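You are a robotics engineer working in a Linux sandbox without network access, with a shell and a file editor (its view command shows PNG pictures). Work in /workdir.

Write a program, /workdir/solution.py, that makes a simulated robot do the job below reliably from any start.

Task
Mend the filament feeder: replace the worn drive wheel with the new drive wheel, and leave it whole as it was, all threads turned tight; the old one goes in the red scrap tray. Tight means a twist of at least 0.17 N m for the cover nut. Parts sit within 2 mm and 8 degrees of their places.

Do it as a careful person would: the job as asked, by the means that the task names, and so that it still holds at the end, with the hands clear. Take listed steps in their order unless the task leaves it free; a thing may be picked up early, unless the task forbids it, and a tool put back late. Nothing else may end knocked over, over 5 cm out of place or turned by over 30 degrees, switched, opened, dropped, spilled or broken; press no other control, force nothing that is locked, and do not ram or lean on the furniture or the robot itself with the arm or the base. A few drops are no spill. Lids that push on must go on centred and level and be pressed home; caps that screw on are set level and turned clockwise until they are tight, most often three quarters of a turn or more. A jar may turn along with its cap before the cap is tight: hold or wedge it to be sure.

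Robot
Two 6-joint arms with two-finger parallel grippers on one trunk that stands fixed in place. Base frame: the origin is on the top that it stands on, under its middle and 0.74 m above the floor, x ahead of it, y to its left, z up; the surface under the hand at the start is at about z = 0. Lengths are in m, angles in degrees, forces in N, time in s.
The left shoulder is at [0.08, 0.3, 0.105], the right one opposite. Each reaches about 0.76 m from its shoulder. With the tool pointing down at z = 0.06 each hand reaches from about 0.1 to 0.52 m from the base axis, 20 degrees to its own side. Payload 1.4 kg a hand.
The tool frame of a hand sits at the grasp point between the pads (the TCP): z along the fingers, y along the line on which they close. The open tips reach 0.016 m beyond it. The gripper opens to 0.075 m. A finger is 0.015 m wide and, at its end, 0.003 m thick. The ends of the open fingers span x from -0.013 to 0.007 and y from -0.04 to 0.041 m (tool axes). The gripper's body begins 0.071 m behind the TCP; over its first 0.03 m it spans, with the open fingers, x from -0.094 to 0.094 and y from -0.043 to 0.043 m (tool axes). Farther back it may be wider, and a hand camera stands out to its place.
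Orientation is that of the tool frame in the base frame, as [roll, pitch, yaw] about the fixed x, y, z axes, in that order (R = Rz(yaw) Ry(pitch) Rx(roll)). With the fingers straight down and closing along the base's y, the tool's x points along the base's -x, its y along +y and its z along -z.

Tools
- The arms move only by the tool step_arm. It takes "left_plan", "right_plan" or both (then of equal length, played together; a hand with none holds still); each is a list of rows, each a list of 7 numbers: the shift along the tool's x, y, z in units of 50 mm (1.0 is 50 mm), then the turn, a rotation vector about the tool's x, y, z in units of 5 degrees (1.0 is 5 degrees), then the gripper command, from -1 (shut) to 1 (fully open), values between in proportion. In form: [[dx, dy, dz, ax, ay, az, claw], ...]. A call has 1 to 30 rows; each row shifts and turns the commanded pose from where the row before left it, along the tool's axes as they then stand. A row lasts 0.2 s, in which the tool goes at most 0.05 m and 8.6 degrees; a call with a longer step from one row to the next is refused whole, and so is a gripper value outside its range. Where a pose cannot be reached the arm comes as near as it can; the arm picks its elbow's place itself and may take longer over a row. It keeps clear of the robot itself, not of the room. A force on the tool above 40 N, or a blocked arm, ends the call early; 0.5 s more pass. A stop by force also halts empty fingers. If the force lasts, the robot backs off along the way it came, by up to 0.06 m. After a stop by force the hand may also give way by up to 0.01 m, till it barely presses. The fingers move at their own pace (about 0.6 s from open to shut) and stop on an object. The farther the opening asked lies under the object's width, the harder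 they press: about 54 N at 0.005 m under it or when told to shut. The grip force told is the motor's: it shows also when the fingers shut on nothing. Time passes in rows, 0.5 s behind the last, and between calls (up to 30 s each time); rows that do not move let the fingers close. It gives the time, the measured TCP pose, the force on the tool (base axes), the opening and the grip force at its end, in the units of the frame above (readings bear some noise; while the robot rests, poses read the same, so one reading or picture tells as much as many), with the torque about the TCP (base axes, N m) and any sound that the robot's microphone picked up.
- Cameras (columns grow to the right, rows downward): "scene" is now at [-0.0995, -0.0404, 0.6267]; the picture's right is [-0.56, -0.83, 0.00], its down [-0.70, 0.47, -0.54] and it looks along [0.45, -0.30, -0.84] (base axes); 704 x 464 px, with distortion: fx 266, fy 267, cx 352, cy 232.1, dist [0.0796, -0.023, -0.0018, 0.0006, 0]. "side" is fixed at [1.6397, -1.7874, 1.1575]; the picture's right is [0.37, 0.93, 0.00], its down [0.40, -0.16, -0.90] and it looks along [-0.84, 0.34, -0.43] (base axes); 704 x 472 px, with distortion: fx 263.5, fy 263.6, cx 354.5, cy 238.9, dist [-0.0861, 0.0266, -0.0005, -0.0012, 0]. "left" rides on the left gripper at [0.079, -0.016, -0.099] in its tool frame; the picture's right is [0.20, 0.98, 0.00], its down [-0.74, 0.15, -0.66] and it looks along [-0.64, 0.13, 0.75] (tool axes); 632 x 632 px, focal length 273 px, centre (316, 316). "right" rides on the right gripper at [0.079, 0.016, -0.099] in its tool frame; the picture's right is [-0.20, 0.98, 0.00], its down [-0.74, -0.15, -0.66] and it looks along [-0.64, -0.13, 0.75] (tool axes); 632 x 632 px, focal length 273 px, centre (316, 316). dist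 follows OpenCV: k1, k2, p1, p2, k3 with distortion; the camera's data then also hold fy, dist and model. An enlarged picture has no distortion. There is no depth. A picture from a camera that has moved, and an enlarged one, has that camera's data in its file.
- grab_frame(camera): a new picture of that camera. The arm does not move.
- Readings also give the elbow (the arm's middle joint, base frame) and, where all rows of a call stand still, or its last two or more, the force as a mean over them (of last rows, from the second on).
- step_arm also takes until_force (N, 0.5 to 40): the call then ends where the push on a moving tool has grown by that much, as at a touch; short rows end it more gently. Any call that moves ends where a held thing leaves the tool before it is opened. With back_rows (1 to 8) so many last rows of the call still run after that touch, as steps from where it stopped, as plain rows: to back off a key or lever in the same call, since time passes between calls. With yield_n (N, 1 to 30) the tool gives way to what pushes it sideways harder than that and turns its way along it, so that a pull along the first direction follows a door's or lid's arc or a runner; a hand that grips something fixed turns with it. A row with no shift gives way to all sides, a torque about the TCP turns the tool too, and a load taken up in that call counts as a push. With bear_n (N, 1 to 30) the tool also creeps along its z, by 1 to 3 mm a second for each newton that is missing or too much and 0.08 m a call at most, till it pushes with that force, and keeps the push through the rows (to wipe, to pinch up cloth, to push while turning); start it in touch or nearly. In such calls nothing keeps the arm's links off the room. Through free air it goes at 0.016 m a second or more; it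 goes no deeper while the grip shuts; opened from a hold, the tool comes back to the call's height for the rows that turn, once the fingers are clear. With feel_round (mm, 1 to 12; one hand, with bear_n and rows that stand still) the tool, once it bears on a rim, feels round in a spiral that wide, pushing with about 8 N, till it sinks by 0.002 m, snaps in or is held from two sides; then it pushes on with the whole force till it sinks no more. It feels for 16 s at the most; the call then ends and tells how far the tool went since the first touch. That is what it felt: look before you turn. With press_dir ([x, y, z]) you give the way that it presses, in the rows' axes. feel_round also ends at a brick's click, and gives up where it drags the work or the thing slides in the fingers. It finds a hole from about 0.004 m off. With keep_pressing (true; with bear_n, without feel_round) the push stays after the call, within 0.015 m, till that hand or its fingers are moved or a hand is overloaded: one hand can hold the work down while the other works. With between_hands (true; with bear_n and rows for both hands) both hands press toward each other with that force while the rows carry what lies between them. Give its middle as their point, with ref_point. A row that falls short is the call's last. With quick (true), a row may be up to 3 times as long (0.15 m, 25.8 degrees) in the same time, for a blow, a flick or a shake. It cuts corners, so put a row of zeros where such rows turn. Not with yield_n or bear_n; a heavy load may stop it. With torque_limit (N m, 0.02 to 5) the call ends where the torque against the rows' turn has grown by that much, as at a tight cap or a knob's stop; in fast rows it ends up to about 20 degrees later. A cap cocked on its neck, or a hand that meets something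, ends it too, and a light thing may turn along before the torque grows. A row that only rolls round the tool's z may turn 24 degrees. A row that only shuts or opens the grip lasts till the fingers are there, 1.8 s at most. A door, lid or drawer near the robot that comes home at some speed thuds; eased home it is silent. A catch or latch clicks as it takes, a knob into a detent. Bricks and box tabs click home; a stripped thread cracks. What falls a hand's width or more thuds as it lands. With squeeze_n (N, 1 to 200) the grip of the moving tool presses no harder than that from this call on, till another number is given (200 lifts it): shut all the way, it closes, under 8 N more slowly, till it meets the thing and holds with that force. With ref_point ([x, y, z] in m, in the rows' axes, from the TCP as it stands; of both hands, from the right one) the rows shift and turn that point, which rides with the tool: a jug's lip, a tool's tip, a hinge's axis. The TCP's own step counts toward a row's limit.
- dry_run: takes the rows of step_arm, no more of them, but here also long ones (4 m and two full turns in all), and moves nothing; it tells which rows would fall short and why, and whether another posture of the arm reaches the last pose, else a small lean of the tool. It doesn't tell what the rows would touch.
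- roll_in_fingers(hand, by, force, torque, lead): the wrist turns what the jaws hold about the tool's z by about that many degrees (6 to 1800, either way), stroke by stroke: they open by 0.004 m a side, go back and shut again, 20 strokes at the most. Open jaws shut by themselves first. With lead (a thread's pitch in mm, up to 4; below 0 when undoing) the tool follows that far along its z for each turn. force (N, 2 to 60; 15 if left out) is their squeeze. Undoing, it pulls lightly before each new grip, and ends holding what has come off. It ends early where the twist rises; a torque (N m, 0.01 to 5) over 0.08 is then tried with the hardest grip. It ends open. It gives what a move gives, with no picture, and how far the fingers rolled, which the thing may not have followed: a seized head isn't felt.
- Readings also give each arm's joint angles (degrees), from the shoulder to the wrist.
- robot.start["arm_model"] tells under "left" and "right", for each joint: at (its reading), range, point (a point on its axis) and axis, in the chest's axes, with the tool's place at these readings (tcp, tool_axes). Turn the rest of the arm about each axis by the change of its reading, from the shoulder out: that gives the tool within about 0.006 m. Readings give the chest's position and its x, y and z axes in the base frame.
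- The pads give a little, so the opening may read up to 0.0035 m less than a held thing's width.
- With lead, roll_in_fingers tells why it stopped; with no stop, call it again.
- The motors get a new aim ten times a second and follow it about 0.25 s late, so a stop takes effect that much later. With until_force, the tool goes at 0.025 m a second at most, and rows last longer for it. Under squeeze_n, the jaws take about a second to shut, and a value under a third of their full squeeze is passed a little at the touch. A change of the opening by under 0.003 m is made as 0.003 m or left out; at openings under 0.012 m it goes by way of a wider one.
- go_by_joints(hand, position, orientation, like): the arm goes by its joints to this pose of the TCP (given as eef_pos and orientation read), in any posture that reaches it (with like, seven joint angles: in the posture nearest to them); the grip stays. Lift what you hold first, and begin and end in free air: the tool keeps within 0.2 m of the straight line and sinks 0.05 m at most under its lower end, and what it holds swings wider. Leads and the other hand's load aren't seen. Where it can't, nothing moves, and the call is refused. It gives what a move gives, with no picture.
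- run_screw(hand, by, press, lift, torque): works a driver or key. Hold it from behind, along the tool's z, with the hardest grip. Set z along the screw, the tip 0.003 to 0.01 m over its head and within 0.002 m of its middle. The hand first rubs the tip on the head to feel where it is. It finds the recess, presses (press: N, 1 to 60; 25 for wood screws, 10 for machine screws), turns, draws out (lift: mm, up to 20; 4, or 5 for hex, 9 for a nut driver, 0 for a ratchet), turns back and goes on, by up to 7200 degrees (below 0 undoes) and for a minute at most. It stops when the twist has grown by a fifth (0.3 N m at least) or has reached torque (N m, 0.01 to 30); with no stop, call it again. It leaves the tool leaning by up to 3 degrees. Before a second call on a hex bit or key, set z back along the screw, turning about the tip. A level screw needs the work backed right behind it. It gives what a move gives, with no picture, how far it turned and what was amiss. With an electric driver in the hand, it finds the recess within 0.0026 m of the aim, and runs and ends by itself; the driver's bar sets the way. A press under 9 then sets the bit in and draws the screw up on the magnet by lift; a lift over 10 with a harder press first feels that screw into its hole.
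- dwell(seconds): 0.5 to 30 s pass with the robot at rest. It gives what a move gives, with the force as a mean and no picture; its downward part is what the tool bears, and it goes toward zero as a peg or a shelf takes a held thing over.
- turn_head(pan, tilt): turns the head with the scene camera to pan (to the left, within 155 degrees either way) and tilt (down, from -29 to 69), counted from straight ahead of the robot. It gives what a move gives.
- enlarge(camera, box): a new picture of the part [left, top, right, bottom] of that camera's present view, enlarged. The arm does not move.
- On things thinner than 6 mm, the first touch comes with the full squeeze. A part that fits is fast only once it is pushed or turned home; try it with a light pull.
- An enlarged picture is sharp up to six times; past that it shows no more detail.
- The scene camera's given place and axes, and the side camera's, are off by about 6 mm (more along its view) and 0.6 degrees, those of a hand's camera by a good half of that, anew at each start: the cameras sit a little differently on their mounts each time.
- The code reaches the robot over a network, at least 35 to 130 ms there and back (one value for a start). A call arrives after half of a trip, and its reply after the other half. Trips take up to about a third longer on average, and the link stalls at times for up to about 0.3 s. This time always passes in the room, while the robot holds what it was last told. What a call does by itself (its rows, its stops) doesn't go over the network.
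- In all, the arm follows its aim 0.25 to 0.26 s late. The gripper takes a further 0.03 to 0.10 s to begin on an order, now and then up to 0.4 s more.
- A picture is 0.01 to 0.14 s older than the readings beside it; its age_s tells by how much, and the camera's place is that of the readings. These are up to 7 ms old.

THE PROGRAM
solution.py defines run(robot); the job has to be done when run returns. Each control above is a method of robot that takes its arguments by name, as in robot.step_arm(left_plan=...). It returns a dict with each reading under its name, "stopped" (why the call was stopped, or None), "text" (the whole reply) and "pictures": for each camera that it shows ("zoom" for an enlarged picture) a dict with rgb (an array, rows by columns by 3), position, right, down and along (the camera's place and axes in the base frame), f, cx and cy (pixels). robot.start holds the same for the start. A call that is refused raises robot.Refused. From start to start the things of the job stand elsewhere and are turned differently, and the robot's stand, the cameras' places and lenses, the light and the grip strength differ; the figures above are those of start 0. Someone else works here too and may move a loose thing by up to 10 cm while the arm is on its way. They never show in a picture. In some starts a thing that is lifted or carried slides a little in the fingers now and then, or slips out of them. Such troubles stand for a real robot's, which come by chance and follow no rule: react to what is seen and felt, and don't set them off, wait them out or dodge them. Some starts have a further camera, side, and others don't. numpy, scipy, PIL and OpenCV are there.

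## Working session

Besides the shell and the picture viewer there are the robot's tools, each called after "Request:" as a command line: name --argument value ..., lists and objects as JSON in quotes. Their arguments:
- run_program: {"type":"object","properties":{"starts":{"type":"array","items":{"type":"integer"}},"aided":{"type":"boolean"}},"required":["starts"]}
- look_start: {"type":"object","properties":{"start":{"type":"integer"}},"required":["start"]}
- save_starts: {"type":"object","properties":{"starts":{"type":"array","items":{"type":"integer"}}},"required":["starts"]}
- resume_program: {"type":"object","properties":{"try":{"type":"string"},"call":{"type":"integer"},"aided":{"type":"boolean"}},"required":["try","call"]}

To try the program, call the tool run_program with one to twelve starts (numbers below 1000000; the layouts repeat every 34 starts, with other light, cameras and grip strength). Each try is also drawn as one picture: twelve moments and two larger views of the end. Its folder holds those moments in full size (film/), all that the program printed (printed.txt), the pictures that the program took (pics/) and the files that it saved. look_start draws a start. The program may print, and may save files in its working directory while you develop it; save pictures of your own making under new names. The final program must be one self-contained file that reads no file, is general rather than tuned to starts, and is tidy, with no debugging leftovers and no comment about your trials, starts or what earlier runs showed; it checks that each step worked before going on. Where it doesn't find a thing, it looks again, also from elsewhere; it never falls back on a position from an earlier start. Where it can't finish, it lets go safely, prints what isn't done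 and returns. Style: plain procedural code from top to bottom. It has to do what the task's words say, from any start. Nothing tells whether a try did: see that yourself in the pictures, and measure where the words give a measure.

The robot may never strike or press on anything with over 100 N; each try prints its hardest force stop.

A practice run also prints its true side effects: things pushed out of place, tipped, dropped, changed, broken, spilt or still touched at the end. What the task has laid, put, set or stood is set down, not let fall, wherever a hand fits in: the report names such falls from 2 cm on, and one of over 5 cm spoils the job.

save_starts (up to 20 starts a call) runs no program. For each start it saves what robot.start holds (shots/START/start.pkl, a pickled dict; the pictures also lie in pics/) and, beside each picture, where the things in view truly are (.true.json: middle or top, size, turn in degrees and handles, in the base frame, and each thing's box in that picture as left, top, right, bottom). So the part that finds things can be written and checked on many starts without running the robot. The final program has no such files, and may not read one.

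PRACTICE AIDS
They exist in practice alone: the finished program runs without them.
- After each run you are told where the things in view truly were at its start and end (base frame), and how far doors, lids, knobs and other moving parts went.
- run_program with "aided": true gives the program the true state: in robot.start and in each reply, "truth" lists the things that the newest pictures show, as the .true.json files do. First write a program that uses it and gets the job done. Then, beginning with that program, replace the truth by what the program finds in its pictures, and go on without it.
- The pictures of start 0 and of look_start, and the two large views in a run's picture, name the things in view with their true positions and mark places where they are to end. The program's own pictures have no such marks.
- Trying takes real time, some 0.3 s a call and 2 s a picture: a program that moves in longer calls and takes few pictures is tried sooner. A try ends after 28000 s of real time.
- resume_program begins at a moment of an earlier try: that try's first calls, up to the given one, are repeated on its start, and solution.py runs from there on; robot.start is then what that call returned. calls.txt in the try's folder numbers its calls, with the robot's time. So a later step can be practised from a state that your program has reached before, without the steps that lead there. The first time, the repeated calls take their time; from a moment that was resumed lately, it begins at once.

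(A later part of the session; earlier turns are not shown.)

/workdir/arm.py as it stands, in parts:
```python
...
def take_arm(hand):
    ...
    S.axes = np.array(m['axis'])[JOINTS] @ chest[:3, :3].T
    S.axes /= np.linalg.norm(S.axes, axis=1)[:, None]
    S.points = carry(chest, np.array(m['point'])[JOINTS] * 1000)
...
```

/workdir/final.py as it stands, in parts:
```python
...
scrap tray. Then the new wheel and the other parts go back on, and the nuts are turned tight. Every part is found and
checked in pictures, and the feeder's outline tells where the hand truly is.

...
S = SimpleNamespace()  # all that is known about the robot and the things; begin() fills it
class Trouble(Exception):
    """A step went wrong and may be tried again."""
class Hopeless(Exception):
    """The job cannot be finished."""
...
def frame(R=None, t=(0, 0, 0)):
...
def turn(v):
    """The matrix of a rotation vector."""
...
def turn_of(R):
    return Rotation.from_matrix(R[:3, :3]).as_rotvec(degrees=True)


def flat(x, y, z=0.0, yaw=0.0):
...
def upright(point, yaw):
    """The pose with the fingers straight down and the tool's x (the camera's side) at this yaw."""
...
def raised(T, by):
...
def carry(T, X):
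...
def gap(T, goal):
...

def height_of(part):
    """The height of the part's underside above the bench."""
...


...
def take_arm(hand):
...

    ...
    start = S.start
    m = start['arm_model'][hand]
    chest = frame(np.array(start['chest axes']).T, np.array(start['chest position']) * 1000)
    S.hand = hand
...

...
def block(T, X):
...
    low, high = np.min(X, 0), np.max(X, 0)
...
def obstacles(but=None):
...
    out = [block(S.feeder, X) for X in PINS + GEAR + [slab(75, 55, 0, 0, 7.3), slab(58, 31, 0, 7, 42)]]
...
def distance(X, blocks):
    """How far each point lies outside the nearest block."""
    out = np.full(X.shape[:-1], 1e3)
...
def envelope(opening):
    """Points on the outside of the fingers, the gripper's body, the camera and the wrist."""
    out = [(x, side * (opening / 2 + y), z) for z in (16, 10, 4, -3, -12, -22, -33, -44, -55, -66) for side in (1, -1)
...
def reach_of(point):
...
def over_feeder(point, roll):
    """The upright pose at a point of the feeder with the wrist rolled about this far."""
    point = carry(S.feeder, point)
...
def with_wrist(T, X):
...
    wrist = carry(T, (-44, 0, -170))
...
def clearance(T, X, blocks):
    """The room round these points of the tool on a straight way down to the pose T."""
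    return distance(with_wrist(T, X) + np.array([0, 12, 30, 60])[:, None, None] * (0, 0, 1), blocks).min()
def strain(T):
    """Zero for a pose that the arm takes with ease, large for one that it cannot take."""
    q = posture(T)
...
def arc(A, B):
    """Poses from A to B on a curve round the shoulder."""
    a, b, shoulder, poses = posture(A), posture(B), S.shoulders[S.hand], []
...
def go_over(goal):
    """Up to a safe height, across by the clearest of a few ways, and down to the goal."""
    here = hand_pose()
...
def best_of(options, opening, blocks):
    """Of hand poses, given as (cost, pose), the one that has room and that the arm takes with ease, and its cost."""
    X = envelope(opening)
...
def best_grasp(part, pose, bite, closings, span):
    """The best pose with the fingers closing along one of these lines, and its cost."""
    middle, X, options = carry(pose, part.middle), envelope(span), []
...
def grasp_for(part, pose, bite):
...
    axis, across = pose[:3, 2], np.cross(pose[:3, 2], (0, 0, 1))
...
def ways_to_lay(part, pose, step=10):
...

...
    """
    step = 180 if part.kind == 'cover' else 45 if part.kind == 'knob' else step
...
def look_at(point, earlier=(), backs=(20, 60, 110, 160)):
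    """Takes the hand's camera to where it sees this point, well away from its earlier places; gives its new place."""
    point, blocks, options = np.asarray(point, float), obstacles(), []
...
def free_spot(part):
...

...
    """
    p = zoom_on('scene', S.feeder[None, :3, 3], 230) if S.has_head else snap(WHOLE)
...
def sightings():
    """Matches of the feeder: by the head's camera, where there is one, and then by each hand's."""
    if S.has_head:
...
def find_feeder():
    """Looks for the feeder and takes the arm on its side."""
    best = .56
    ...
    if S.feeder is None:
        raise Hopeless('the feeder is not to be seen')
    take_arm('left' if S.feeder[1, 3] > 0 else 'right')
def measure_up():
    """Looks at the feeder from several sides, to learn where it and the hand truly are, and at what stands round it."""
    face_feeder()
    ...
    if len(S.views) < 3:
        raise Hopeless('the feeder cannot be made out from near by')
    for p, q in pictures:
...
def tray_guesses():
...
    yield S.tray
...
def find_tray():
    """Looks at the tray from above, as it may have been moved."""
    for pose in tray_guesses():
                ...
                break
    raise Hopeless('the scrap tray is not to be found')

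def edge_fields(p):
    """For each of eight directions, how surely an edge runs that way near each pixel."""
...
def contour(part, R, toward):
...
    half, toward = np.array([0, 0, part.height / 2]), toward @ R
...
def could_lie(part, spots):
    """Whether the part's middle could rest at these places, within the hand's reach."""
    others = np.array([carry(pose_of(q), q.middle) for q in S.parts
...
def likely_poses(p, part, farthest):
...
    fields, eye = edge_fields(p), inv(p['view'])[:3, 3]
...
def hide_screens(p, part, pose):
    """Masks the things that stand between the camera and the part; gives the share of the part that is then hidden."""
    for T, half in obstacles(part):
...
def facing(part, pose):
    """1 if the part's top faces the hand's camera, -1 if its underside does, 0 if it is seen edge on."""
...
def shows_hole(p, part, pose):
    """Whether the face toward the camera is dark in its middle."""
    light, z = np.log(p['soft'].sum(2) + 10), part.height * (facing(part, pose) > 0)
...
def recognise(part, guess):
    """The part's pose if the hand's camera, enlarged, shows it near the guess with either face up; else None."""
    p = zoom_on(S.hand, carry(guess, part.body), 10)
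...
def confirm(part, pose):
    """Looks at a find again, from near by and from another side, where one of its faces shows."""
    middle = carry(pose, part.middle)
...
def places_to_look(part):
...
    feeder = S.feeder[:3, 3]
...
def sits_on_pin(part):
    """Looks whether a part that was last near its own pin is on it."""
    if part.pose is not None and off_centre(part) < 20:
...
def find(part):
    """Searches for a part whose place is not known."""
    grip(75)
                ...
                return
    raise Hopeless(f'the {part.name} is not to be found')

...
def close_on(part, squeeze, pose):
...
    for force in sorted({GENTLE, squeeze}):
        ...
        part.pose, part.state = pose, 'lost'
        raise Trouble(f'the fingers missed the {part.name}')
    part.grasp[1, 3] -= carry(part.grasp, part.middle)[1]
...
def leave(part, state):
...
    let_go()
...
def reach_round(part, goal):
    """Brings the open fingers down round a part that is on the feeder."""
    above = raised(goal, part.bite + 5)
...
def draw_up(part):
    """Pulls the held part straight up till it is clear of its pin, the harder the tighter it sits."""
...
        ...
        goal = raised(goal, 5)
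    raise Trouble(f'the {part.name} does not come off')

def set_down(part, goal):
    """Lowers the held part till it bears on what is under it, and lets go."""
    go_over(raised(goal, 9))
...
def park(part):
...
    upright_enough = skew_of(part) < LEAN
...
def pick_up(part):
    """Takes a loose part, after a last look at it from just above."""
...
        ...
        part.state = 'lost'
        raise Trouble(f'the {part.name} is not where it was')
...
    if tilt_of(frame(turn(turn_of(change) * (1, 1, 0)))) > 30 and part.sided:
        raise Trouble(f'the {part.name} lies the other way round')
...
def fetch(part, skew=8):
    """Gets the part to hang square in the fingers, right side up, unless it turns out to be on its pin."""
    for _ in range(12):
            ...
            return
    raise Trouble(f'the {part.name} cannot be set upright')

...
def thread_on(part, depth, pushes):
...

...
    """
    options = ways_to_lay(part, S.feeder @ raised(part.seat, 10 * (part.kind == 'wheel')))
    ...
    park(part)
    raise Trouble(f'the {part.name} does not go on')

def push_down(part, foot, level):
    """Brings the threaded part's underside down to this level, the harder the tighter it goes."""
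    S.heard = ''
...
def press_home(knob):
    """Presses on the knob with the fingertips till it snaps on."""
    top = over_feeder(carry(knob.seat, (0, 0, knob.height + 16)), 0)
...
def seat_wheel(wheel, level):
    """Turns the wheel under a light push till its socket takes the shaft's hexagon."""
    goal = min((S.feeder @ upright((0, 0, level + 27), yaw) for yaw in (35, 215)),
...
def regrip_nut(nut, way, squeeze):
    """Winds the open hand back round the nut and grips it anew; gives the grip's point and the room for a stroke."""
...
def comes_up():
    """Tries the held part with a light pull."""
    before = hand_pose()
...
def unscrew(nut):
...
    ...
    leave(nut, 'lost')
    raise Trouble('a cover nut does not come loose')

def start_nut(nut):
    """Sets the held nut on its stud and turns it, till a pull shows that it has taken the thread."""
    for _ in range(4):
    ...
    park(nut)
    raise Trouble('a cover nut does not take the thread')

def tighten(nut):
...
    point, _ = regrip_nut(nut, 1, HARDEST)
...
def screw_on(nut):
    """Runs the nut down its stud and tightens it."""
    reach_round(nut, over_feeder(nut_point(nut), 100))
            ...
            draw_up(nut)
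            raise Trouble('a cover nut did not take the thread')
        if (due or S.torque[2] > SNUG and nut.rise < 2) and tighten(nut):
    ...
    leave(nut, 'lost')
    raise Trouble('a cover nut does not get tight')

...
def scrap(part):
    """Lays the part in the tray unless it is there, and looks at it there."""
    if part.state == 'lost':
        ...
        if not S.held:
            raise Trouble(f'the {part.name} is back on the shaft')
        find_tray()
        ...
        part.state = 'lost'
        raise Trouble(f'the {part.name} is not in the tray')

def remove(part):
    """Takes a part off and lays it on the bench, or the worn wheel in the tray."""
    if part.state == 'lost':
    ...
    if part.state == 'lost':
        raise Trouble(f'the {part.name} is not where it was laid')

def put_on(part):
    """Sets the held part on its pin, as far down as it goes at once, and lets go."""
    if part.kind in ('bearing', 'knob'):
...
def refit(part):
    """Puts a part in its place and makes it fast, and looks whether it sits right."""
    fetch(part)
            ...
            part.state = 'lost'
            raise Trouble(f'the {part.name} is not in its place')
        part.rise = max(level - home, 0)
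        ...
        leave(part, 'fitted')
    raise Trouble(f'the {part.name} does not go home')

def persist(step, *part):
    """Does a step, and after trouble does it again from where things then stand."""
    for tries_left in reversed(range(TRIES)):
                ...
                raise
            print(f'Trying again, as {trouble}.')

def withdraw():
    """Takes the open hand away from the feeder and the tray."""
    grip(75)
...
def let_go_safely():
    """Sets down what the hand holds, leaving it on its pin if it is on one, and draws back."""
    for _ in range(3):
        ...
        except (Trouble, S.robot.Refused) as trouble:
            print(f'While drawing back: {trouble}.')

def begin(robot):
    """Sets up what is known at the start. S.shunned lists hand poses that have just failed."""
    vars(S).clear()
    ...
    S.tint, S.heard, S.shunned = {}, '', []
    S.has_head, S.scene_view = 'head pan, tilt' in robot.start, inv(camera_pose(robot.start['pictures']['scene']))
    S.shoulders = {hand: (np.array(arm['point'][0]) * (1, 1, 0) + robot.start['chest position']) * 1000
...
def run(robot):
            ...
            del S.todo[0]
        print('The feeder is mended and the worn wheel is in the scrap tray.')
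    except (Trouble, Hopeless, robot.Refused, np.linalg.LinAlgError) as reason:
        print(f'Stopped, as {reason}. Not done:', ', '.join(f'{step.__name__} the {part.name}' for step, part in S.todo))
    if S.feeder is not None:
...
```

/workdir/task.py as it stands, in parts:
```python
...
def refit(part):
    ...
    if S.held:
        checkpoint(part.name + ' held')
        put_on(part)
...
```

```bash
cd /workdir/fin && cat > 5.py <<'E'
# ---------------------------------------------------------------- Planning ways and grasps

CRUISE = 122.0  # the height at which the hand crosses over the things
LEAN = 36.0  # the most that the hand leans to take or lay a part
WRIST_MOTOR = drum(38, -40, 90, n=8)[8:24]


def block(T, X):
    """The box round points of the frame T, as the transform into its middle and its half sides."""
    low, high = np.min(X, 0), np.max(X, 0)
    return inv(T @ frame(t=(low + high) / 2)), (high - low) / 2


def obstacles(but=None):
    """Blocks for the feeder, the parts, the tray's walls, the leaflet and the robot's own trunk and idle arm."""
    out = [block(S.feeder, X) for X in PINS + GEAR + [slab(75, 55, 0, 0, 7.3), slab(58, 31, 0, 7, 42)]]
    out += [block(pose_of(q), q.body) for q in S.parts if q is not but and q is not S.held and q.state != 'lost']
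    if S.tray is not None:
        out += [block(S.tray, [(x * 75, y * 55, 0), (x * 68 - y * 75, y * 48 - x * 55, 30),
                               (x * 68 + y * 75, y * 48 + x * 55, 30)]) for x, y in ((1, 0), (-1, 0), (0, 1), (0, -1))]
    if S.leaflet is not None:
        out.append(block(S.leaflet @ EASEL, [(-235, -20, -170), (235, 310, 12)]))
    out += [block(flat(*at[:2]), X) for at in S.shoulders.values()
            for X in (slab(45, 45, 0, 0, 330), slab(38, 105, 0, 0, 12, at=(-10, 0)))]
    out += [block(flat(0, 0), X) for X in (slab(38, 38, 0, 0, 600), slab(50, 50, 0, 0, 12))]
    idle = 'left' if S.hand == 'right' else 'right'
    tool = tool_of(S.start, idle)
    span = norm(tool[:3, 3] - S.shoulders[idle])
    return out + [block(tool, slab(110, 70, 0, -300, 25)), block(tool, [(-110, -75, -300), (span, 75, -100)])]


def distance(X, blocks):
    """How far each point lies outside the nearest block."""
    out = np.full(X.shape[:-1], 1e3)
    for T, half in blocks:
        d = np.abs(carry(T, X)) - half
        out = np.minimum(out, norm(np.maximum(d, 0), axis=-1) + np.minimum(d.max(-1), 0))
    return out


def envelope(opening):
    """Points on the outside of the fingers, the gripper's body, the camera and the wrist."""
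    out = [(x, side * (opening / 2 + y), z) for z in (16, 10, 4, -3, -12, -22, -33, -44, -55, -66) for side in (1, -1)
           for x in np.linspace(-7 - (16 - z) * .9, 6.5, 5) for y in (0, np.interp(-z, (-16, 13, 66), (3, 8, 30)))]
    out += [(x, y, z) for x in range(-94, 95, 47) for y in (-45, 0, 45) for z in (-71, -101, -125)]
    out += [(x - 44, y, z) for x, y, z in drum(45, -260, -160, n=8)]
    return np.array(out, float)


def reach_of(point):
    """The level distance from the working arm's shoulder."""
    return norm((point - S.shoulders[S.hand])[..., :2], axis=-1)


def before_shoulder(reach, heading):
    """The upright pose at this reach and heading from the shoulder, with the wrist not rolled."""
    return upright(S.shoulders[S.hand] + turn([0, 0, heading]) @ (reach, 0, 35), heading + 180)


def over_feeder(point, roll):
    """The upright pose at a point of the feeder with the wrist rolled about this far."""
    point = carry(S.feeder, point)
    return upright(point, heading_of(point - S.points[0]) + 180 + roll)


def with_wrist(T, X):
    """These points of the tool at the pose T, and points on the wrist's motor, which stands out from the shoulder."""
    wrist = carry(T, (-44, 0, -170))
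    motor = wrist + (wrist - S.shoulders[S.hand]) * (55, 55, 0) / reach_of(wrist)
    return np.vstack([carry(T, X), motor + WRIST_MOTOR])


def clearance(T, X, blocks):
    """The room round these points of the tool on a straight way down to the pose T."""
    return distance(with_wrist(T, X) + np.array([0, 12, 30, 60])[:, None, None] * (0, 0, 1), blocks).min()


def strain(T):
    """Zero for a pose that the arm takes with ease, large for one that it cannot take."""
    q = posture(T)
    miss = np.abs(gap(hand_pose(q), T)).max()
    margin = np.minimum(q - S.range[:, 0], S.range[:, 1] - q)
    cramp = max(0, 25 - margin[2]) + max(0, 150 - reach_of(T[:3, 3])) + max(0, abs(q[0]) - 95)
    return 10 * miss + 20 * max(0, 6 - margin[[0, 1, 4, 5]].min()) + cramp + abs(q[5]) / 60


def arc(A, B):
    """Poses from A to B on a curve round the shoulder."""
    a, b, shoulder, poses = posture(A), posture(B), S.shoulders[S.hand], []
    for w in np.linspace(0, 1, int(np.abs(b - a).max() / 7) + 2):
        point = (A + w * (B - A))[:3, 3]
        widen = np.interp(w, (0, 1), reach_of(np.array([A, B])[:, :3, 3])) / reach_of(point)
        poses.append(frame(hand_pose(a + w * (b - a))[:3, :3], shoulder + (point - shoulder) * (widen, widen, 1)))
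    return poses


def go_over(goal):
    """Up to a safe height, across by the clearest of a few ways, and down to the goal."""
    here = hand_pose()
    way = gap(here, goal)
    if norm(way[:2]) < 4 and norm(way[3:]) < 5:
        return travel(goal)
    a, b = (raised(T, max(0, CRUISE - T[2, 3])) for T in (here, goal))
    X, blocks, ways = envelope(S.width), obstacles(), []
    inward = (a[:3, 3] + b[:3, 3]) / 2 * (0, 0, 1) + S.feeder[:3, 3]
    for between in ([], [frame(b[:3, :3], a[:3, 3])], [frame(a[:3, :3], b[:3, 3])],
                    [frame(a[:3, :3], inward), frame(b[:3, :3], inward)]):
        poses = [a] + [T for A, B in zip([a] + between, between + [b]) for T in arc(A, B)[1:]]
        tight = np.maximum(0, 25 - distance(np.array([with_wrist(T, X[X[:, 2] < -20]) for T in poses]), blocks).min(1))
        ways.append((tight.max() + tight.mean() + len(between), poses))
    descent = [raised(goal, by) for by in (45, 33, 22, 13, 6) if goal[2, 3] + by < CRUISE]
    travel(*min(ways, key=lambda w: w[0])[1], *descent, goal)


def best_of(options, opening, blocks):
    """Of hand poses, given as (cost, pose), the one that has room and that the arm takes with ease, and its cost."""
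    X = envelope(opening)
    near = np.array([T[:3, 3] for _, T in options])
    blocks = [b for b in blocks if distance(near, [b]).min() < 250]
    rooms = np.array([clearance(T, X, blocks) for _, T in options])
    costs = [cost for cost, _ in options] + np.maximum(0, (20, 6, -1) - rooms[:, None]) @ (.4, 4, 10)
    for failed in S.shunned:
        costs += [25 * (np.abs(gap(T, failed)) < (30, 30, 60, 20, 20, 40)).all() for _, T in options]
    best = None, 1e9
    for k in np.argsort(costs):
        if costs[k] < best[1]:
            best = min(best, (options[k][1], costs[k] + strain(options[k][1])), key=lambda o: o[1])
    return best


def best_grasp(part, pose, bite, closings, span):
    """The best pose with the fingers closing along one of these lines, and its cost."""
    middle, X, options = carry(pose, part.middle), envelope(span), []
    floor = carry(pose, part.body)[:, 2].min() + part.height - bite
    for y, lean in itertools.product(np.vstack([closings, np.negative(closings)]), np.linspace(-LEAN, LEAN, 7)):
        x = np.cross((0, 0, 1), y) / np.hypot(*y[:2])
        T = frame(np.c_[x, y, np.cross(x, y)] @ turn([0, lean, 0]), middle)
        skew = 180 - tilt_of(inv(T) @ pose)
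        skew = skew if part.sided else min(skew, 180 - skew)
        back = (carry(T, X)[:, 2].min() - floor) / -T[2, 2]
        T = T @ frame(t=(0, 0, min(back, -12 if skew > 40 else bite - part.height / 2 - 16)))
        keeps_its_turn = skew <= 14 and part.kind in ('knob', 'cover')
        home = min(strain(S.feeder @ part.seat @ inv(pose) @ T), 20) if keeps_its_turn else 0
        options.append((skew / 2 + abs(lean) / 20 + home + 200 * (skew > 150), T))
    return best_of(options, span + 13, obstacles(part))


def grasp_for(part, pose, bite):
    """The hand's pose for taking a part, as near along its axis as there is room; the fingers reach over it by bite."""
    axis, across = pose[:3, 2], np.cross(pose[:3, 2], (0, 0, 1))
    if part.kind == 'cover':
        ways = [([pose[:3, 1]], part.width)]
    elif abs(axis[2]) > .99:
        ways = [([turn([0, 0, yaw_of(pose) + yaw])[:, 1] for yaw in range(0, 180, 10)], part.width)]
    else:
        ways = [([across / norm(across)], part.width)] + [([axis], part.height)] * int(abs(axis[2]) < .3)
    return min((best_grasp(part, pose, bite, *way) for way in ways), key=lambda g: g[1])[0]


def ways_to_lay(part, pose, step=10):
    """Hand poses, with costs, that bring the held part to this pose or to one that looks the same.

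    A part that hangs askew is brought as near upright as the hand's lean allows.
    """
    step = 180 if part.kind == 'cover' else 45 if part.kind == 'knob' else step
    middle, hinge = carry(part.grasp, part.middle), np.cross((0, 0, 1), part.grasp[:3, 2])
    left = max(0, skew_of(part) - (0 if by_its_faces(part) else LEAN))
    grasp = frame(turn(left * hinge / (norm(hinge) + 1e-9)), middle) @ frame(t=-middle) @ part.grasp
    lift = -carry(inv(grasp) @ part.grasp, part.body)[:, 2].min()
    return [((30 if step > 40 else 3) * (yaw > 0), pose @ flat(0, 0, lift, yaw) @ inv(grasp))
            for yaw in range(0, 360, step)]


def look_at(point, earlier=(), backs=(20, 60, 110, 160)):
    """Takes the hand's camera to where it sees this point, well away from its earlier places; gives its new place."""
    point, blocks, options = np.asarray(point, float), obstacles(), []
    for yaw, back in itertools.product(range(0, 360, 20), backs):
        T = upright((*point[:2], CRUISE + 6), yaw) @ frame(t=(back, 0, 0))
        eye = eye_of(T)
        sight = distance(np.linspace(point + (0, 0, 14), eye, 16)[1:], blocks).min()
        way = gap(hand_pose(), T)
        known = sum(max(0, 200 - norm(eye - other)) for other in earlier)
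        options.append((norm(way) / 50 + back / 25 + max(0, 12 - sight) + known / 6, T))
    go_over(best_of(options, S.width, blocks)[0])
    return eye_of(hand_pose())


def free_spot(part):
    """A bare place near the feeder where the hand has room, as a pose of the part.

    The bench is taken to reach as far as the things that are seen to stand on it.
    """
    p = zoom_on('scene', S.feeder[None, :3, 3], 230) if S.has_head else snap(WHOLE)
    bare = shade(p, 'bench') * ramp(edge_fields(p).max(0), .6, .3)
    blocks = obstacles(part)
    known = [carry(S.feeder, slab(90, 70, 0, 0, 0))] + [at + slab(38, 100, 0, 0, 0) for at in S.shoulders.values()]
    known += [carry(T, X) for T, X in ((S.tray, slab(75, 55, 0, 0, 0)), (S.leaflet, slab(200, 0, 0, 0, 0)))
              if T is not None]
    bench = cv2.convexHull(np.vstack(known)[:, :2].astype(np.float32))
    if part.kind == 'cover':
        patch, yaws = grid(range(-66, 67, 11), range(-30, 31, 10), [0]), (0, 45, 90, 135)
    else:
        patch, yaws = grid(range(-24, 25, 8), range(-24, 25, 8), [0]), [0]
    options, here = [], hand_pose()[:3, 3] * (1, 1, 0)
    for spot in carry(S.feeder, grid(range(-264, 265, 12), range(-264, 265, 12), [0])):
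        off_bench = max(0, 25 - cv2.pointPolygonTest(bench, (float(spot[0]), float(spot[1])), True))
        reach = reach_of(spot)
        if off_bench < 60 and 160 < reach < 430:
            cost = norm(spot - here) / 10 + off_bench + max(0, abs(reach - 300) - 60) / 4
            options += [(cost, flat(*spot, yaw_of(S.feeder) + yaw)) for yaw in yaws]
    patches = np.array([carry(T, patch) for _, T in options])
    costs = np.array([c for c, _ in options]) + 120 * (1 - sample(p, bare, patches, .85).mean(1))
    costs += 1.5 * np.maximum(0, 22 + .6 * skew_of(part) - distance(patches + (0, 0, 3), blocks).min(1))
    best = 1e9, None
    for k in np.argsort(costs)[:60]:
        if costs[k] < best[0] - 2:
            cost = costs[k] + best_of(ways_to_lay(part, options[k][1], 30), part.width + 16, blocks)[1]
            best = min(best, (cost, options[k][1]), key=lambda o: o[0])
    return best[1]


E
cat > 6.py <<'E'
# ---------------------------------------------------------------- Finding the things

def face_feeder(aside=0):
    if S.has_head:
        S.robot.turn_head(pan=float(heading_of(S.feeder[:3, 3]) + aside), tilt=58)


def sightings():
    """Matches of the feeder: by the head's camera, where there is one, and then by each hand's."""
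    if S.has_head:
        yield match([overview()], FEEDER_MARKS, 180)
        for pan in (0, -45, 45):
            S.robot.turn_head(pan=pan, tilt=55)
            yield match([overview()], FEEDER_MARKS, 180)
    for hand, inward in (('right', 1), ('left', -1)):
        take_arm(hand)
        home, found = hand_pose(), []
        for reach, heading in ((270, 10), (170, 20), (230, 35)):
            travel(before_shoulder(reach, inward * heading))
            pose, score = match([snap(WHOLE)], FEEDER_MARKS, 180)
            seen_twice = any(norm(gap(pose, other)[:2]) < 20 for other, _ in found)
            found.append((pose, score + .12 * seen_twice))
            if found[-1][1] > .66:
                break
        travel(home)
        relax()
        yield max(found, key=lambda m: m[1])


def find_feeder():
    """Looks for the feeder and takes the arm on its side."""
    best = .56
    for pose, score in sightings():
        if score > best:
            S.feeder, best = pose, score
        if best > .62:
            break
    if S.feeder is None:
        raise Hopeless('the feeder is not to be seen')
    take_arm('left' if S.feeder[1, 3] > 0 else 'right')


def measure_up():
    """Looks at the feeder from several sides, to learn where it and the hand truly are, and at what stands round it."""
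    face_feeder()
    S.views, S.finger_views, S.calibration = [], [], np.zeros(16)
    pictures = [(overview(), None)] if S.has_head else []
    travel(raised(hand_pose(), 140 - hand_pose()[2, 3]), over_feeder((0, 0, 140), 0))
    pose, score = match([snap(WHOLE)], FEEDER_MARKS, 180)
    S.feeder = S.feeder0 = pose if score > .5 else S.feeder
    for roll in (0, 85, -85, 40, -40, 20):
        travel(over_feeder((0, 0, 138 - 4 * len(S.views)), roll))
        p = snap(NEAR if S.views else WIDE)
        see_fingers(p)
        see_feeder(p, rough=len(S.views) < 3, learn=True)
        pictures.append((snap(WHOLE), S.q))
        if S.has_head:
            pictures.append((overview(), None))
        if len(S.views) == 4:
            break
    if len(S.views) < 3:
        raise Hopeless('the feeder cannot be made out from near by')
    for p, q in pictures:
        if q is not None:
            p['view'] = S.mount @ inv(hand_pose(q))
        for X in (slab(75, 55, 0, 0, 7), slab(58, 31, 0, 0, 95)):
            paint(p['hidden'], p, carry(p['view'] @ S.feeder, X), 2)
    pictures = [p for p, _ in pictures]
    S.tray = match(pictures, TRAY_MARKS, 180)[0]
    pose, score = match(pictures, LEAFLET_MARKS, 360)
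    S.leaflet = pose if score > .58 else None


def tray_guesses():
    """Where the tray was seen last, where the head now sees it, and places all round the feeder."""
    yield S.tray
    for pan in (0, -50, 50) if S.has_head else ():
        face_feeder(pan)
        pose, score = match([overview()], TRAY_MARKS, 180)
        face_feeder()
        if score > .55:
            yield pose
    yield from (flat(*at) for at in carry(S.feeder, drum(200, 0, 0, n=6)[:6]))


def find_tray():
    """Looks at the tray from above, as it may have been moved."""
    for pose in tray_guesses():
        for _ in range(2):
            look_at(carry(pose, (0, 0, 20)), backs=(-15, 15))
            p = snap(WHOLE)
            if S.held:
                paint(p['hidden'], p, carry(p['view'] @ pose_of(S.held), S.held.body), 3)
            pose, score = match([p], TRAY_MARKS, 180)
            if score > .72:
                S.tray = pose
                return
            if score < .5:
                break
    raise Hopeless('the scrap tray is not to be found')


def edge_fields(p):
    """For each of eight directions, how surely an edge runs that way near each pixel."""
    light = norm(p['soft'], axis=2, keepdims=True) + 40
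    gx, gy = (cv2.Sobel(p['soft'], cv2.CV_32F, *order) / (4 * light) for order in ((1, 0), (0, 1)))
    rise = [norm(gx * np.cos(a) + gy * np.sin(a), axis=2) for a in np.arange(8) * np.pi / 8]
    level = [np.maximum(rise[k - 4] - 1.2 * rise[k] - .01, 0).astype(np.float32) for k in range(8)]
    return np.array([cv2.GaussianBlur(cv2.dilate(x / (x + .05), np.ones((4, 4))), (0, 0), .8) for x in level])


def contour(part, R, toward):
    """Points on the edges of the part, turned by R and seen from these directions, and the edge's way at each."""
    half, toward = np.array([0, 0, part.height / 2]), toward @ R
    if part.kind == 'cover':
        ring = np.vstack([grid(range(-42, 43, 14), (-22, 22), [0]), grid((-58, 58), (-9, -3, 3, 9), [0])])
        along = np.where(np.abs(ring[:, :1]) > 50, (0, 1, 0), (1, 0, 0))
    else:
        ring = drum(part.width / 2, 0, 0, n=20)[:20]
        along = np.cross((0, 0, .05), ring)
    near = np.sign(toward[:, None, 2:]) * half
    X, along = [ring + near, np.where((toward @ ring.T > 0)[..., None], ring - near, ring + near)], [along, along]
    if R[2, 2] < .5:
        side = np.cross(toward, (0, 0, part.width / 2)) / np.hypot(*toward.T[:2])[:, None]
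        X += [way * side[:, None] + np.linspace(-.7 * half, .7 * half, 8) for way in (1, -1)]
        along += [np.tile(half / 9, (16, 1))]
    return np.concatenate(X, 1) @ R.T, np.vstack(along) @ R.T


def over_deck(points, margin):
    return (np.abs(carry(inv(S.feeder), points)[..., :2]) < (58 + margin, 31 + margin)).all(-1)


def could_lie(part, spots):
    """Whether the part's middle could rest at these places, within the hand's reach."""
    others = np.array([carry(pose_of(q), q.middle) for q in S.parts
                       if q is not part and q.state != 'lost' and 'cover' not in (q.kind, part.kind)] + [(0, 0, 0)])
    z = spots[:, 2]
    rests = np.where(z > 42, over_deck(spots, 6) & (z < 110), ~over_deck(spots, -6) & (z > part.height / 2 - 9))
    return rests & (reach_of(spots) < 600) & (norm(spots[:, None] - others, axis=2).min(1) > 13)


def contour_scores(p, fields, bare, part, R, spots):
    """How well the contour of the part, turned by R, lies on edges at each spot, with bare bench round it."""
    X, along = contour(part, R, inv(p['view'])[:3, 3] - spots)
    a, b = (pixels(p, carry(p['view'], spots[:, None] + X + step)) for step in (0, along))
    way = np.arctan2((b - a)[..., 1], (b - a)[..., 0])
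    u, v = np.moveaxis(np.clip(np.rint(a).astype(int), 0, np.array(bare.shape[::-1]) - 1), -1, 0)
    weights = np.cos(way - np.arange(4)[:, None, None] * np.pi / 4) ** 4 + .01
    by_way = (fields[np.rint(way * 8 / np.pi).astype(int) % 8, v, u] * weights).sum(2) / weights.sum(2)
    alone = sample(p, bare, spots[:, None] + 1.5 * X, .5).mean(1)
    return (2 * by_way.min(0) + by_way.mean(0)) / 3 * (.8 + .3 * alone) - .03 * (R[2, 2] < .5)


def likely_poses(p, part, farthest):
    """Poses of the part, standing or on its side, on the feeder or the bench, that suit the picture; the best first."""
    fields, eye = edge_fields(p), inv(p['view'])[:3, 3]
    if S.leaflet is not None:
        page = carry(p['view'] @ S.leaflet @ EASEL, grid(range(-215, 216, 43), range(15, 316, 30), [0]))
        if (page[:, 2] > 30).any():
            paint(p['hidden'], p, page[page[:, 2] > 30], 0)
    colour = cv2.blur(shade(p, part.colour).astype(np.float32) * (p['hidden'] == 0), (25, 25))
    busy = cv2.blur(fields.max(0) * (p['hidden'] == 0), (61, 61)) + (part.kind == 'cover')
    uv = np.argwhere(((colour > .12) & (busy > .08))[::3, ::3])[:, ::-1] * 3
    if part.kind == 'cover':
        turns = [turn([0, 0, yaw_of(part.pose) + yaw]) for yaw in range(-90, 90, 3)]
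    else:
        turns = [np.eye(3)] + [turn([0, 0, yaw]) @ turn([0, 90, 0]) for yaw in range(0, 180, 15)]
    found, hidden, bare = [], p['hidden'].copy(), (.4 + .6 * shade(p, 'bench')) * ramp(fields.max(0), .7, .3)
    for floor in (80, 62, 44, 2):
        if floor < 10:
            paint(hidden, p, carry(p['view'] @ S.feeder, slab(58, 31, 8, 36, 42)), 3)
        fields[:, hidden > 0] = .3
        for R in turns:
            spots = ground(p, uv, floor - ((part.body - part.middle) @ R.T)[:, 2].min())
            spots = spots[(norm(spots - eye, axis=1) < farthest) & could_lie(part, spots)]
            score = contour_scores(p, fields, bare, part, R, spots)
            found += [(score[k], frame(R, spots[k]) @ frame(t=-part.middle)) for k in np.argsort(-score)[:40]]
    out = []
    for score, pose in sorted(found, key=lambda f: -f[0]):
        at = pixels(p, carry(p['view'] @ pose, part.middle))
        if len(out) < 6 and all(norm(at - other) > 14 or abs(pose[2, 2] - T[2, 2]) > .5 for _, T, other in out):
            out.append((score, pose, at))
    return [pose for score, pose, _ in out if score > .4]


def hide_screens(p, part, pose):
    """Masks the things that stand between the camera and the part; gives the share of the part that is then hidden."""
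    for T, half in obstacles(part):
        middle, eye = carry(T @ pose, part.middle), (T @ inv(p['view']))[:3, 3]
        nearest, corners = np.clip(middle, -half, half), carry(p['view'] @ inv(T), grid(*zip(-half, half)))
        if half.max() < 80 and corners[:, 2].min() > 20 and (eye - nearest) @ (middle - nearest) < 0:
            paint(p['hidden'], p, corners, 2)
    area = np.zeros_like(p['hidden'])
    paint(area, p, carry(p['view'] @ pose, part.body), 0)
    return (area & p['hidden']).sum() / (area.sum() + 1)


def facing(part, pose):
    """1 if the part's top faces the hand's camera, -1 if its underside does, 0 if it is seen edge on."""
    ray = eye_of(hand_pose()) - carry(pose, part.middle)
    return pose[:3, 2] @ ray / norm(ray)


def shows_hole(p, part, pose):
    """Whether the face toward the camera is dark in its middle."""
    light, z = np.log(p['soft'].sum(2) + 10), part.height * (facing(part, pose) > 0)
    inner, outer = (sample(p, light, carry(pose, rim(r, z)), np.nan) for r in (2, 7))
    return np.sum(outer - inner > .35) > np.sum(outer - inner < .35)


def recognise(part, guess):
    """The part's pose if the hand's camera, enlarged, shows it near the guess with either face up; else None."""
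    p = zoom_on(S.hand, carry(guess, part.body), 10)
    if hide_screens(p, part, guess) > .6:
        return None
    starts, fits = (guess, guess @ part.over) if part.under and abs(facing(part, guess)) > .4 else [guess], []
    for loose in ((3, 3, 3, .5, .5, 4), (4, 4, 4, 9, 9, 4)):
        fits += [see_part(p, part, start, loose) for start in starts]
        pose, share = max(fits, key=lambda f: f[1] + .015 * f[0][:3, 2] @ guess[:3, 2])
        if share > .88:
            break
    if share < .68 + .04 * abs(pose[2, 2]) or not could_lie(part, carry(pose, [part.middle]))[0]:
        return None
    face = facing(part, pose)
    return pose @ part.over if part is S.knob and abs(face) > .3 and shows_hole(p, part, pose) == (face > 0) else pose


def confirm(part, pose):
    """Looks at a find again, from near by and from another side, where one of its faces shows."""
    middle = carry(pose, part.middle)
    edge_on = [middle + side * np.cross(pose[:3, 2], (0, 0, 170)) + (0, 0, 215) for side in (1, 0, -1)]
    look_at(middle, 2 * edge_on if abs(pose[2, 2]) < .5 else [eye_of(hand_pose())])
    seen = recognise(part, pose)
    if seen is None:
        near = [T for T in likely_poses(snap(WHOLE), part, 480) if norm(carry(T, part.middle) - middle) < 30]
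        seen = next((T for T in (recognise(part, guess) for guess in near) if T is not None), None)
    return seen if seen is not None and abs(facing(part, seen)) > .3 else None


def places_to_look(part):
    """Where the part was last, what looks like it to the scene camera, the tray, and rings round the feeder."""
    feeder = S.feeder[:3, 3]
    if part.pose is not None:
        last = part.pose[:3, 3] * (1, 1, 0)
        yield from [last + (0, 0, 80 * over_deck(last, 6))] * 2
    for middle in [feeder] + [feeder + d for d in grid((-200, 200), (-200, 200), [0])]:
        for pose in likely_poses(zoom_on('scene', middle[None], 230), part, 1200)[:2]:
            yield pose[:3, 3]
        if middle is feeder:
            yield carry(S.tray, (0, 0, 20))
            yield from carry(S.feeder, drum(140, 0, 0, n=6)[:6])
    yield from carry(S.feeder, drum(300, 0, 0, n=8)[:8])


def sits_on_pin(part):
    """Looks whether a part that was last near its own pin is on it."""
    if part.pose is not None and off_centre(part) < 20:
        go_over(raised(grasp_for(part, S.feeder @ part.seat, part.bite), part.entry - part.seat[2, 3] + part.bite + 8))
        level = level_of(part)
        if level is not None and level < part.entry - .5:
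            part.state, part.rise = 'fitted', max(0, level - part.seat[2, 3])
    return part.state == 'fitted'


def find(part):
    """Searches for a part whose place is not known."""
    grip(75)
    if sits_on_pin(part):
        return
    eyes, tried = [], []
    for place in places_to_look(part):
        if place[0] < -30 or not 110 < reach_of(place) < 600:
            continue
        eyes.append(look_at(place, eyes[-1:]))
        finds = []
        for rank, guess in enumerate(likely_poses(snap(WHOLE), part, 480)):
            if all(np.abs(gap(guess, T)).max() > 10 for T in tried):
                if abs(facing(part, guess)) > .3 and (seen := recognise(part, guess)) is not None:
                    finds.insert(0, seen)
                    break
                if rank < 2 and abs(facing(part, guess)) < .45:
                    finds.append(guess)
        for guess in finds:
            tried.append(guess)
            if (seen := confirm(part, guess)) is not None:
                part.pose, part.state, part.found_at = seen, 'loose', S.reply['time']
                sits_on_pin(part)
                return
    raise Hopeless(f'the {part.name} is not to be found')


def just_found(part):
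    return S.reply['time'] < part.found_at + 40


E
cat > 7.py <<'E'
# ---------------------------------------------------------------- Taking and laying parts

FINE, FAIR, ROUGH = (.5, 1, .5, .7), (.8, 1, .7, 1.5), (2, 1.5, 1, 2)  # tolerances for settle()
GENTLE, HARDEST = 35, 200  # squeezes, in N


def close_on(part, squeeze, pose):
    """Shuts the fingers on the part at this pose, and checks by their opening that they have it."""
    for force in sorted({GENTLE, squeeze}):
        with contextlib.suppress(Trouble):
            grip(0, squeeze_n=force)
    part.grasp = inv(hand_pose()) @ pose
    if abs(S.width - span_of(part) + 1) > 2.2:
        S.shunned.append(hand_pose())
        grip(span_of(part) + 13)
        travel(raised(hand_pose(), 25), pace=6)
        part.pose, part.state = pose, 'lost'
        raise Trouble(f'the fingers missed the {part.name}')
    part.grasp[1, 3] -= carry(part.grasp, part.middle)[1]
    if part.grasp[2, 2] > 0 and not part.sided:
        part.grasp = part.grasp @ part.over
    S.held, S.shunned = part, []


def let_go():
    part, S.held = S.held, None
    part.pose = hand_pose() @ part.grasp
    if abs(S.force[2]) > 3:
        relax()
    grip(part.width + 13)


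def leave(part, state):
    """Lets go of the part and lifts the hand clear of it."""
    let_go()
    part.state = state
    travel(raised(hand_pose(), part.height + 10), pace=6)


def reach_round(part, goal):
    """Brings the open fingers down round a part that is on the feeder."""
    above = raised(goal, part.bite + 5)
    S.opening = part.width + 13
    go_over(above)
    see_feeder(snap(NEAR), learn=True)
    settle(above, (1.5, 3, 1, 1.5))
    travel(goal, pace=5)
    see_feeder(snap(NEAR))
    settle(goal, FAIR)


def take_hold(part):
    """Grips a part that is on its pin."""
    pose = raised(S.feeder @ part.seat, part.rise)
    reach_round(part, grasp_for(part, pose, part.bite))
    close_on(part, HARDEST if part.kind in ('knob', 'bearing') else GENTLE, pose)


def draw_up(part):
    """Pulls the held part straight up till it is clear of its pin, the harder the tighter it sits."""
    goal = raised(hand_pose(), part.entry + 9 - height_of(part))
    for _ in range(9):
        travel(goal, pace=4)
        if height_of(part) > part.entry + 3:
            part.state = 'loose'
            return
        if S.force[2] < -34:
            break
        goal = raised(goal, 5)
    raise Trouble(f'the {part.name} does not come off')


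def set_down(part, goal):
    """Lowers the held part till it bears on what is under it, and lets go."""
    go_over(raised(goal, 9))
    settle(raised(goal, 7), ROUGH)
    for _ in range(5):
        goal = raised(goal, -3)
        travel(goal, pace=3)
        if hand_pose()[2, 3] > goal[2, 3] + 2.5:
            break
    leave(part, 'loose')


def park(part):
    """Lays the held part on a bare spot of the bench, and looks at how it lies."""
    upright_enough = skew_of(part) < LEAN
    if upright_enough:
        see_held()
    set_down(part, best_of(ways_to_lay(part, free_spot(part)), part.width + 16, obstacles())[0])
    pose = recognise(part, part.pose) if upright_enough else None
    part.pose, part.state = (part.pose, 'lost') if pose is None else (pose, 'loose')


def pick_up(part):
    """Takes a loose part, after a last look at it from just above."""
    expected = part.pose
    goal, lift = grasp_for(part, expected, part.height - 1), np.ptp(carry(expected, part.body)[:, 2])
    part.grasp = inv(goal) @ expected
    S.opening = span_of(part) + 16
    go_over(raised(goal, lift + 12))
    pose = recognise(part, expected)
    if pose is None and just_found(part):
        pose = expected
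    if pose is None:
        part.state = 'lost'
        raise Trouble(f'the {part.name} is not where it was')
    change, part.pose = pose @ inv(expected), pose
    if tilt_of(frame(turn(turn_of(change) * (1, 1, 0)))) > 30 and part.sided:
        raise Trouble(f'the {part.name} lies the other way round')
    goal = (change if part.kind == 'cover' else frame(t=carry(pose, part.middle) - carry(expected, part.middle))) @ goal
    settle(raised(goal, lift + 5), ROUGH)
    travel(goal, pace=5)
    settle(goal, FAIR, tries=4)
    close_on(part, GENTLE, pose)
    travel(raised(hand_pose(), 20), pace=6)


def fetch(part, skew=8):
    """Gets the part to hang square in the fingers, right side up, unless it turns out to be on its pin."""
    for _ in range(12):
        if S.held is part:
            if skew_of(part) < LEAN:
                see_held()
            if skew_of(part) < skew:
                return
            park(part)
        elif part.state == 'lost':
            find(part)
        elif part.state == 'loose':
            pick_up(part)
        else:
            return
    raise Trouble(f'the {part.name} cannot be set upright')


# ---------------------------------------------------------------- Putting parts on their pins

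def thread_on(part, depth, pushes):
    """Lowers the held part over its pin till it has entered by this depth.

    Gives the foot of its way down: its pose on the pin's axis at the height of the bench.
    """
    options = ways_to_lay(part, S.feeder @ raised(part.seat, 10 * (part.kind == 'wheel')))
    if part.kind == 'nut':
        options = [(abs(wrap(yaw_of(T) - yaw_of(over_feeder(part.seat[:3, 3], 95)))) / 5, T) for _, T in options]
    foot = best_of(options, part.width + 13, obstacles())[0] @ part.grasp
    foot[2, 3] = S.feeder[2, 3]
    go_over(raised(foot, part.entry + 8) @ inv(part.grasp))
    for _ in range(6):
        see_held()
        for _ in range(3):
            see_feeder(snap(NEAR))
            before = S.q
            if settle(raised(foot, part.entry + 3.5) @ inv(part.grasp), FINE, part.grasp[:3, 3]) and S.q is before:
                break
        for push in pushes:
            travel(raised(foot, part.entry - push) @ inv(part.grasp), pace=2)
            if height_of(part) < part.entry - depth and off_centre(part) < 2.5:
                return foot
            if off_centre(part) > 1.4:
                break
        travel(raised(foot, part.entry + 5) @ inv(part.grasp), pace=4)
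    park(part)
    raise Trouble(f'the {part.name} does not go on')


def push_down(part, foot, level):
    """Brings the threaded part's underside down to this level, the harder the tighter it goes."""
    S.heard = ''
    for push in range(1, 45, 6):
        travel(raised(foot, level - push) @ inv(part.grasp), pace=4)
        if height_of(part) < level + 1 or S.force[2] > 30 or 'snap' in S.heard:
            break


def press_home(knob):
    """Presses on the knob with the fingertips till it snaps on."""
    top = over_feeder(carry(knob.seat, (0, 0, knob.height + 16)), 0)
    grip(13)
    go_over(raised(top, 5))
    for push in range(10, 70, 8):
        travel(raised(top, -push), pace=4)
        if S.force[2] > 31 or 'snap' in S.heard:
            break
    travel(raised(top, 12), pace=6)
    grip(knob.width + 13)


def seat_wheel(wheel, level):
    """Turns the wheel under a light push till its socket takes the shaft's hexagon."""
    goal = min((S.feeder @ upright((0, 0, level + 27), yaw) for yaw in (35, 215)),
               key=lambda T: strain(T) + strain(T @ flat(0, 0, 0, 70)))
    reach_round(wheel, goal)
    close_on(wheel, GENTLE, S.feeder @ flat(0, 0, level))
    for _ in range(9):
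        spin(goal[:3, 3] - (0, 0, 6), 8, swing=3)
        if height_of(wheel) < level - 3:
            break


# ---------------------------------------------------------------- The cover nuts

THREAD = 6  # how far a nut runs on its stud, at 1 mm a turn
SNUG, TIGHT, AMPLE = .13, .29, .35  # twists as read, in N m; TIGHT is the 0.17 asked for plus the wrist's friction


def nut_point(nut):
    """The TCP's place, in the feeder's frame, for gripping a nut on its stud."""
    return carry(nut.seat, (0, 0, 18.5 + nut.rise))


def regrip_nut(nut, way, squeeze):
    """Winds the open hand back round the nut and grips it anew; gives the grip's point and the room for a stroke."""
    point = carry(S.feeder, nut_point(nut))
    if S.held:
        let_go()
    spin(point, -way * room_to_turn(point, -way))
    settle(upright(point, yaw_of(hand_pose())), (1.5, 1.2, 1.2, 5))
    close_on(nut, squeeze, raised(S.feeder @ nut.seat, nut.rise))
    return point, room_to_turn(point, way)


def comes_up():
    """Tries the held part with a light pull."""
    before = hand_pose()
    travel(raised(before, 8), pace=4)
    if hand_pose()[2, 3] > before[2, 3] + 4:
        return True
    travel(before)
    return False


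def unscrew(nut):
    """Turns the nut back, stroke by stroke, till it lifts off its stud."""
    reach_round(nut, over_feeder(nut_point(nut), -100))
    for stroke in range(16):
        point, by = regrip_nut(nut, -1, GENTLE if stroke else HARDEST)
        rise = min(by / 360, THREAD - nut.rise)
        spin(point, -by, rise)
        nut.rise += rise
        if nut.rise > THREAD - .5 and comes_up():
            return draw_up(nut)
    leave(nut, 'lost')
    raise Trouble('a cover nut does not come loose')


def start_nut(nut):
    """Sets the held nut on its stud and turns it, till a pull shows that it has taken the thread."""
    for _ in range(4):
        foot = thread_on(nut, -1, (5,))
        by = room_to_turn(hand_pose()[:3, 3], 1, 100)
        travel(*[foot @ flat(0, 0, nut.entry - 6, -yaw) @ inv(nut.grasp) for yaw in np.linspace(0, by, 8)])
        if not comes_up():
            nut.rise = THREAD - by / 360
            return
    park(nut)
    raise Trouble('a cover nut does not take the thread')


def tighten(nut):
    """Turns the nut by small steps with the hardest grip; tells whether the twist shows that it is tight."""
    point, _ = regrip_nut(nut, 1, HARDEST)
    yaw, twists = yaw_of(hand_pose()), [0]
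    for by in range(3, 42, 3):
        travel(upright(point, yaw - by))
        twists.append(S.torque[2])
        if np.mean(twists[-2:]) > AMPLE:
            break
    return np.mean(sorted(twists)[-2:]) > TIGHT


def screw_on(nut):
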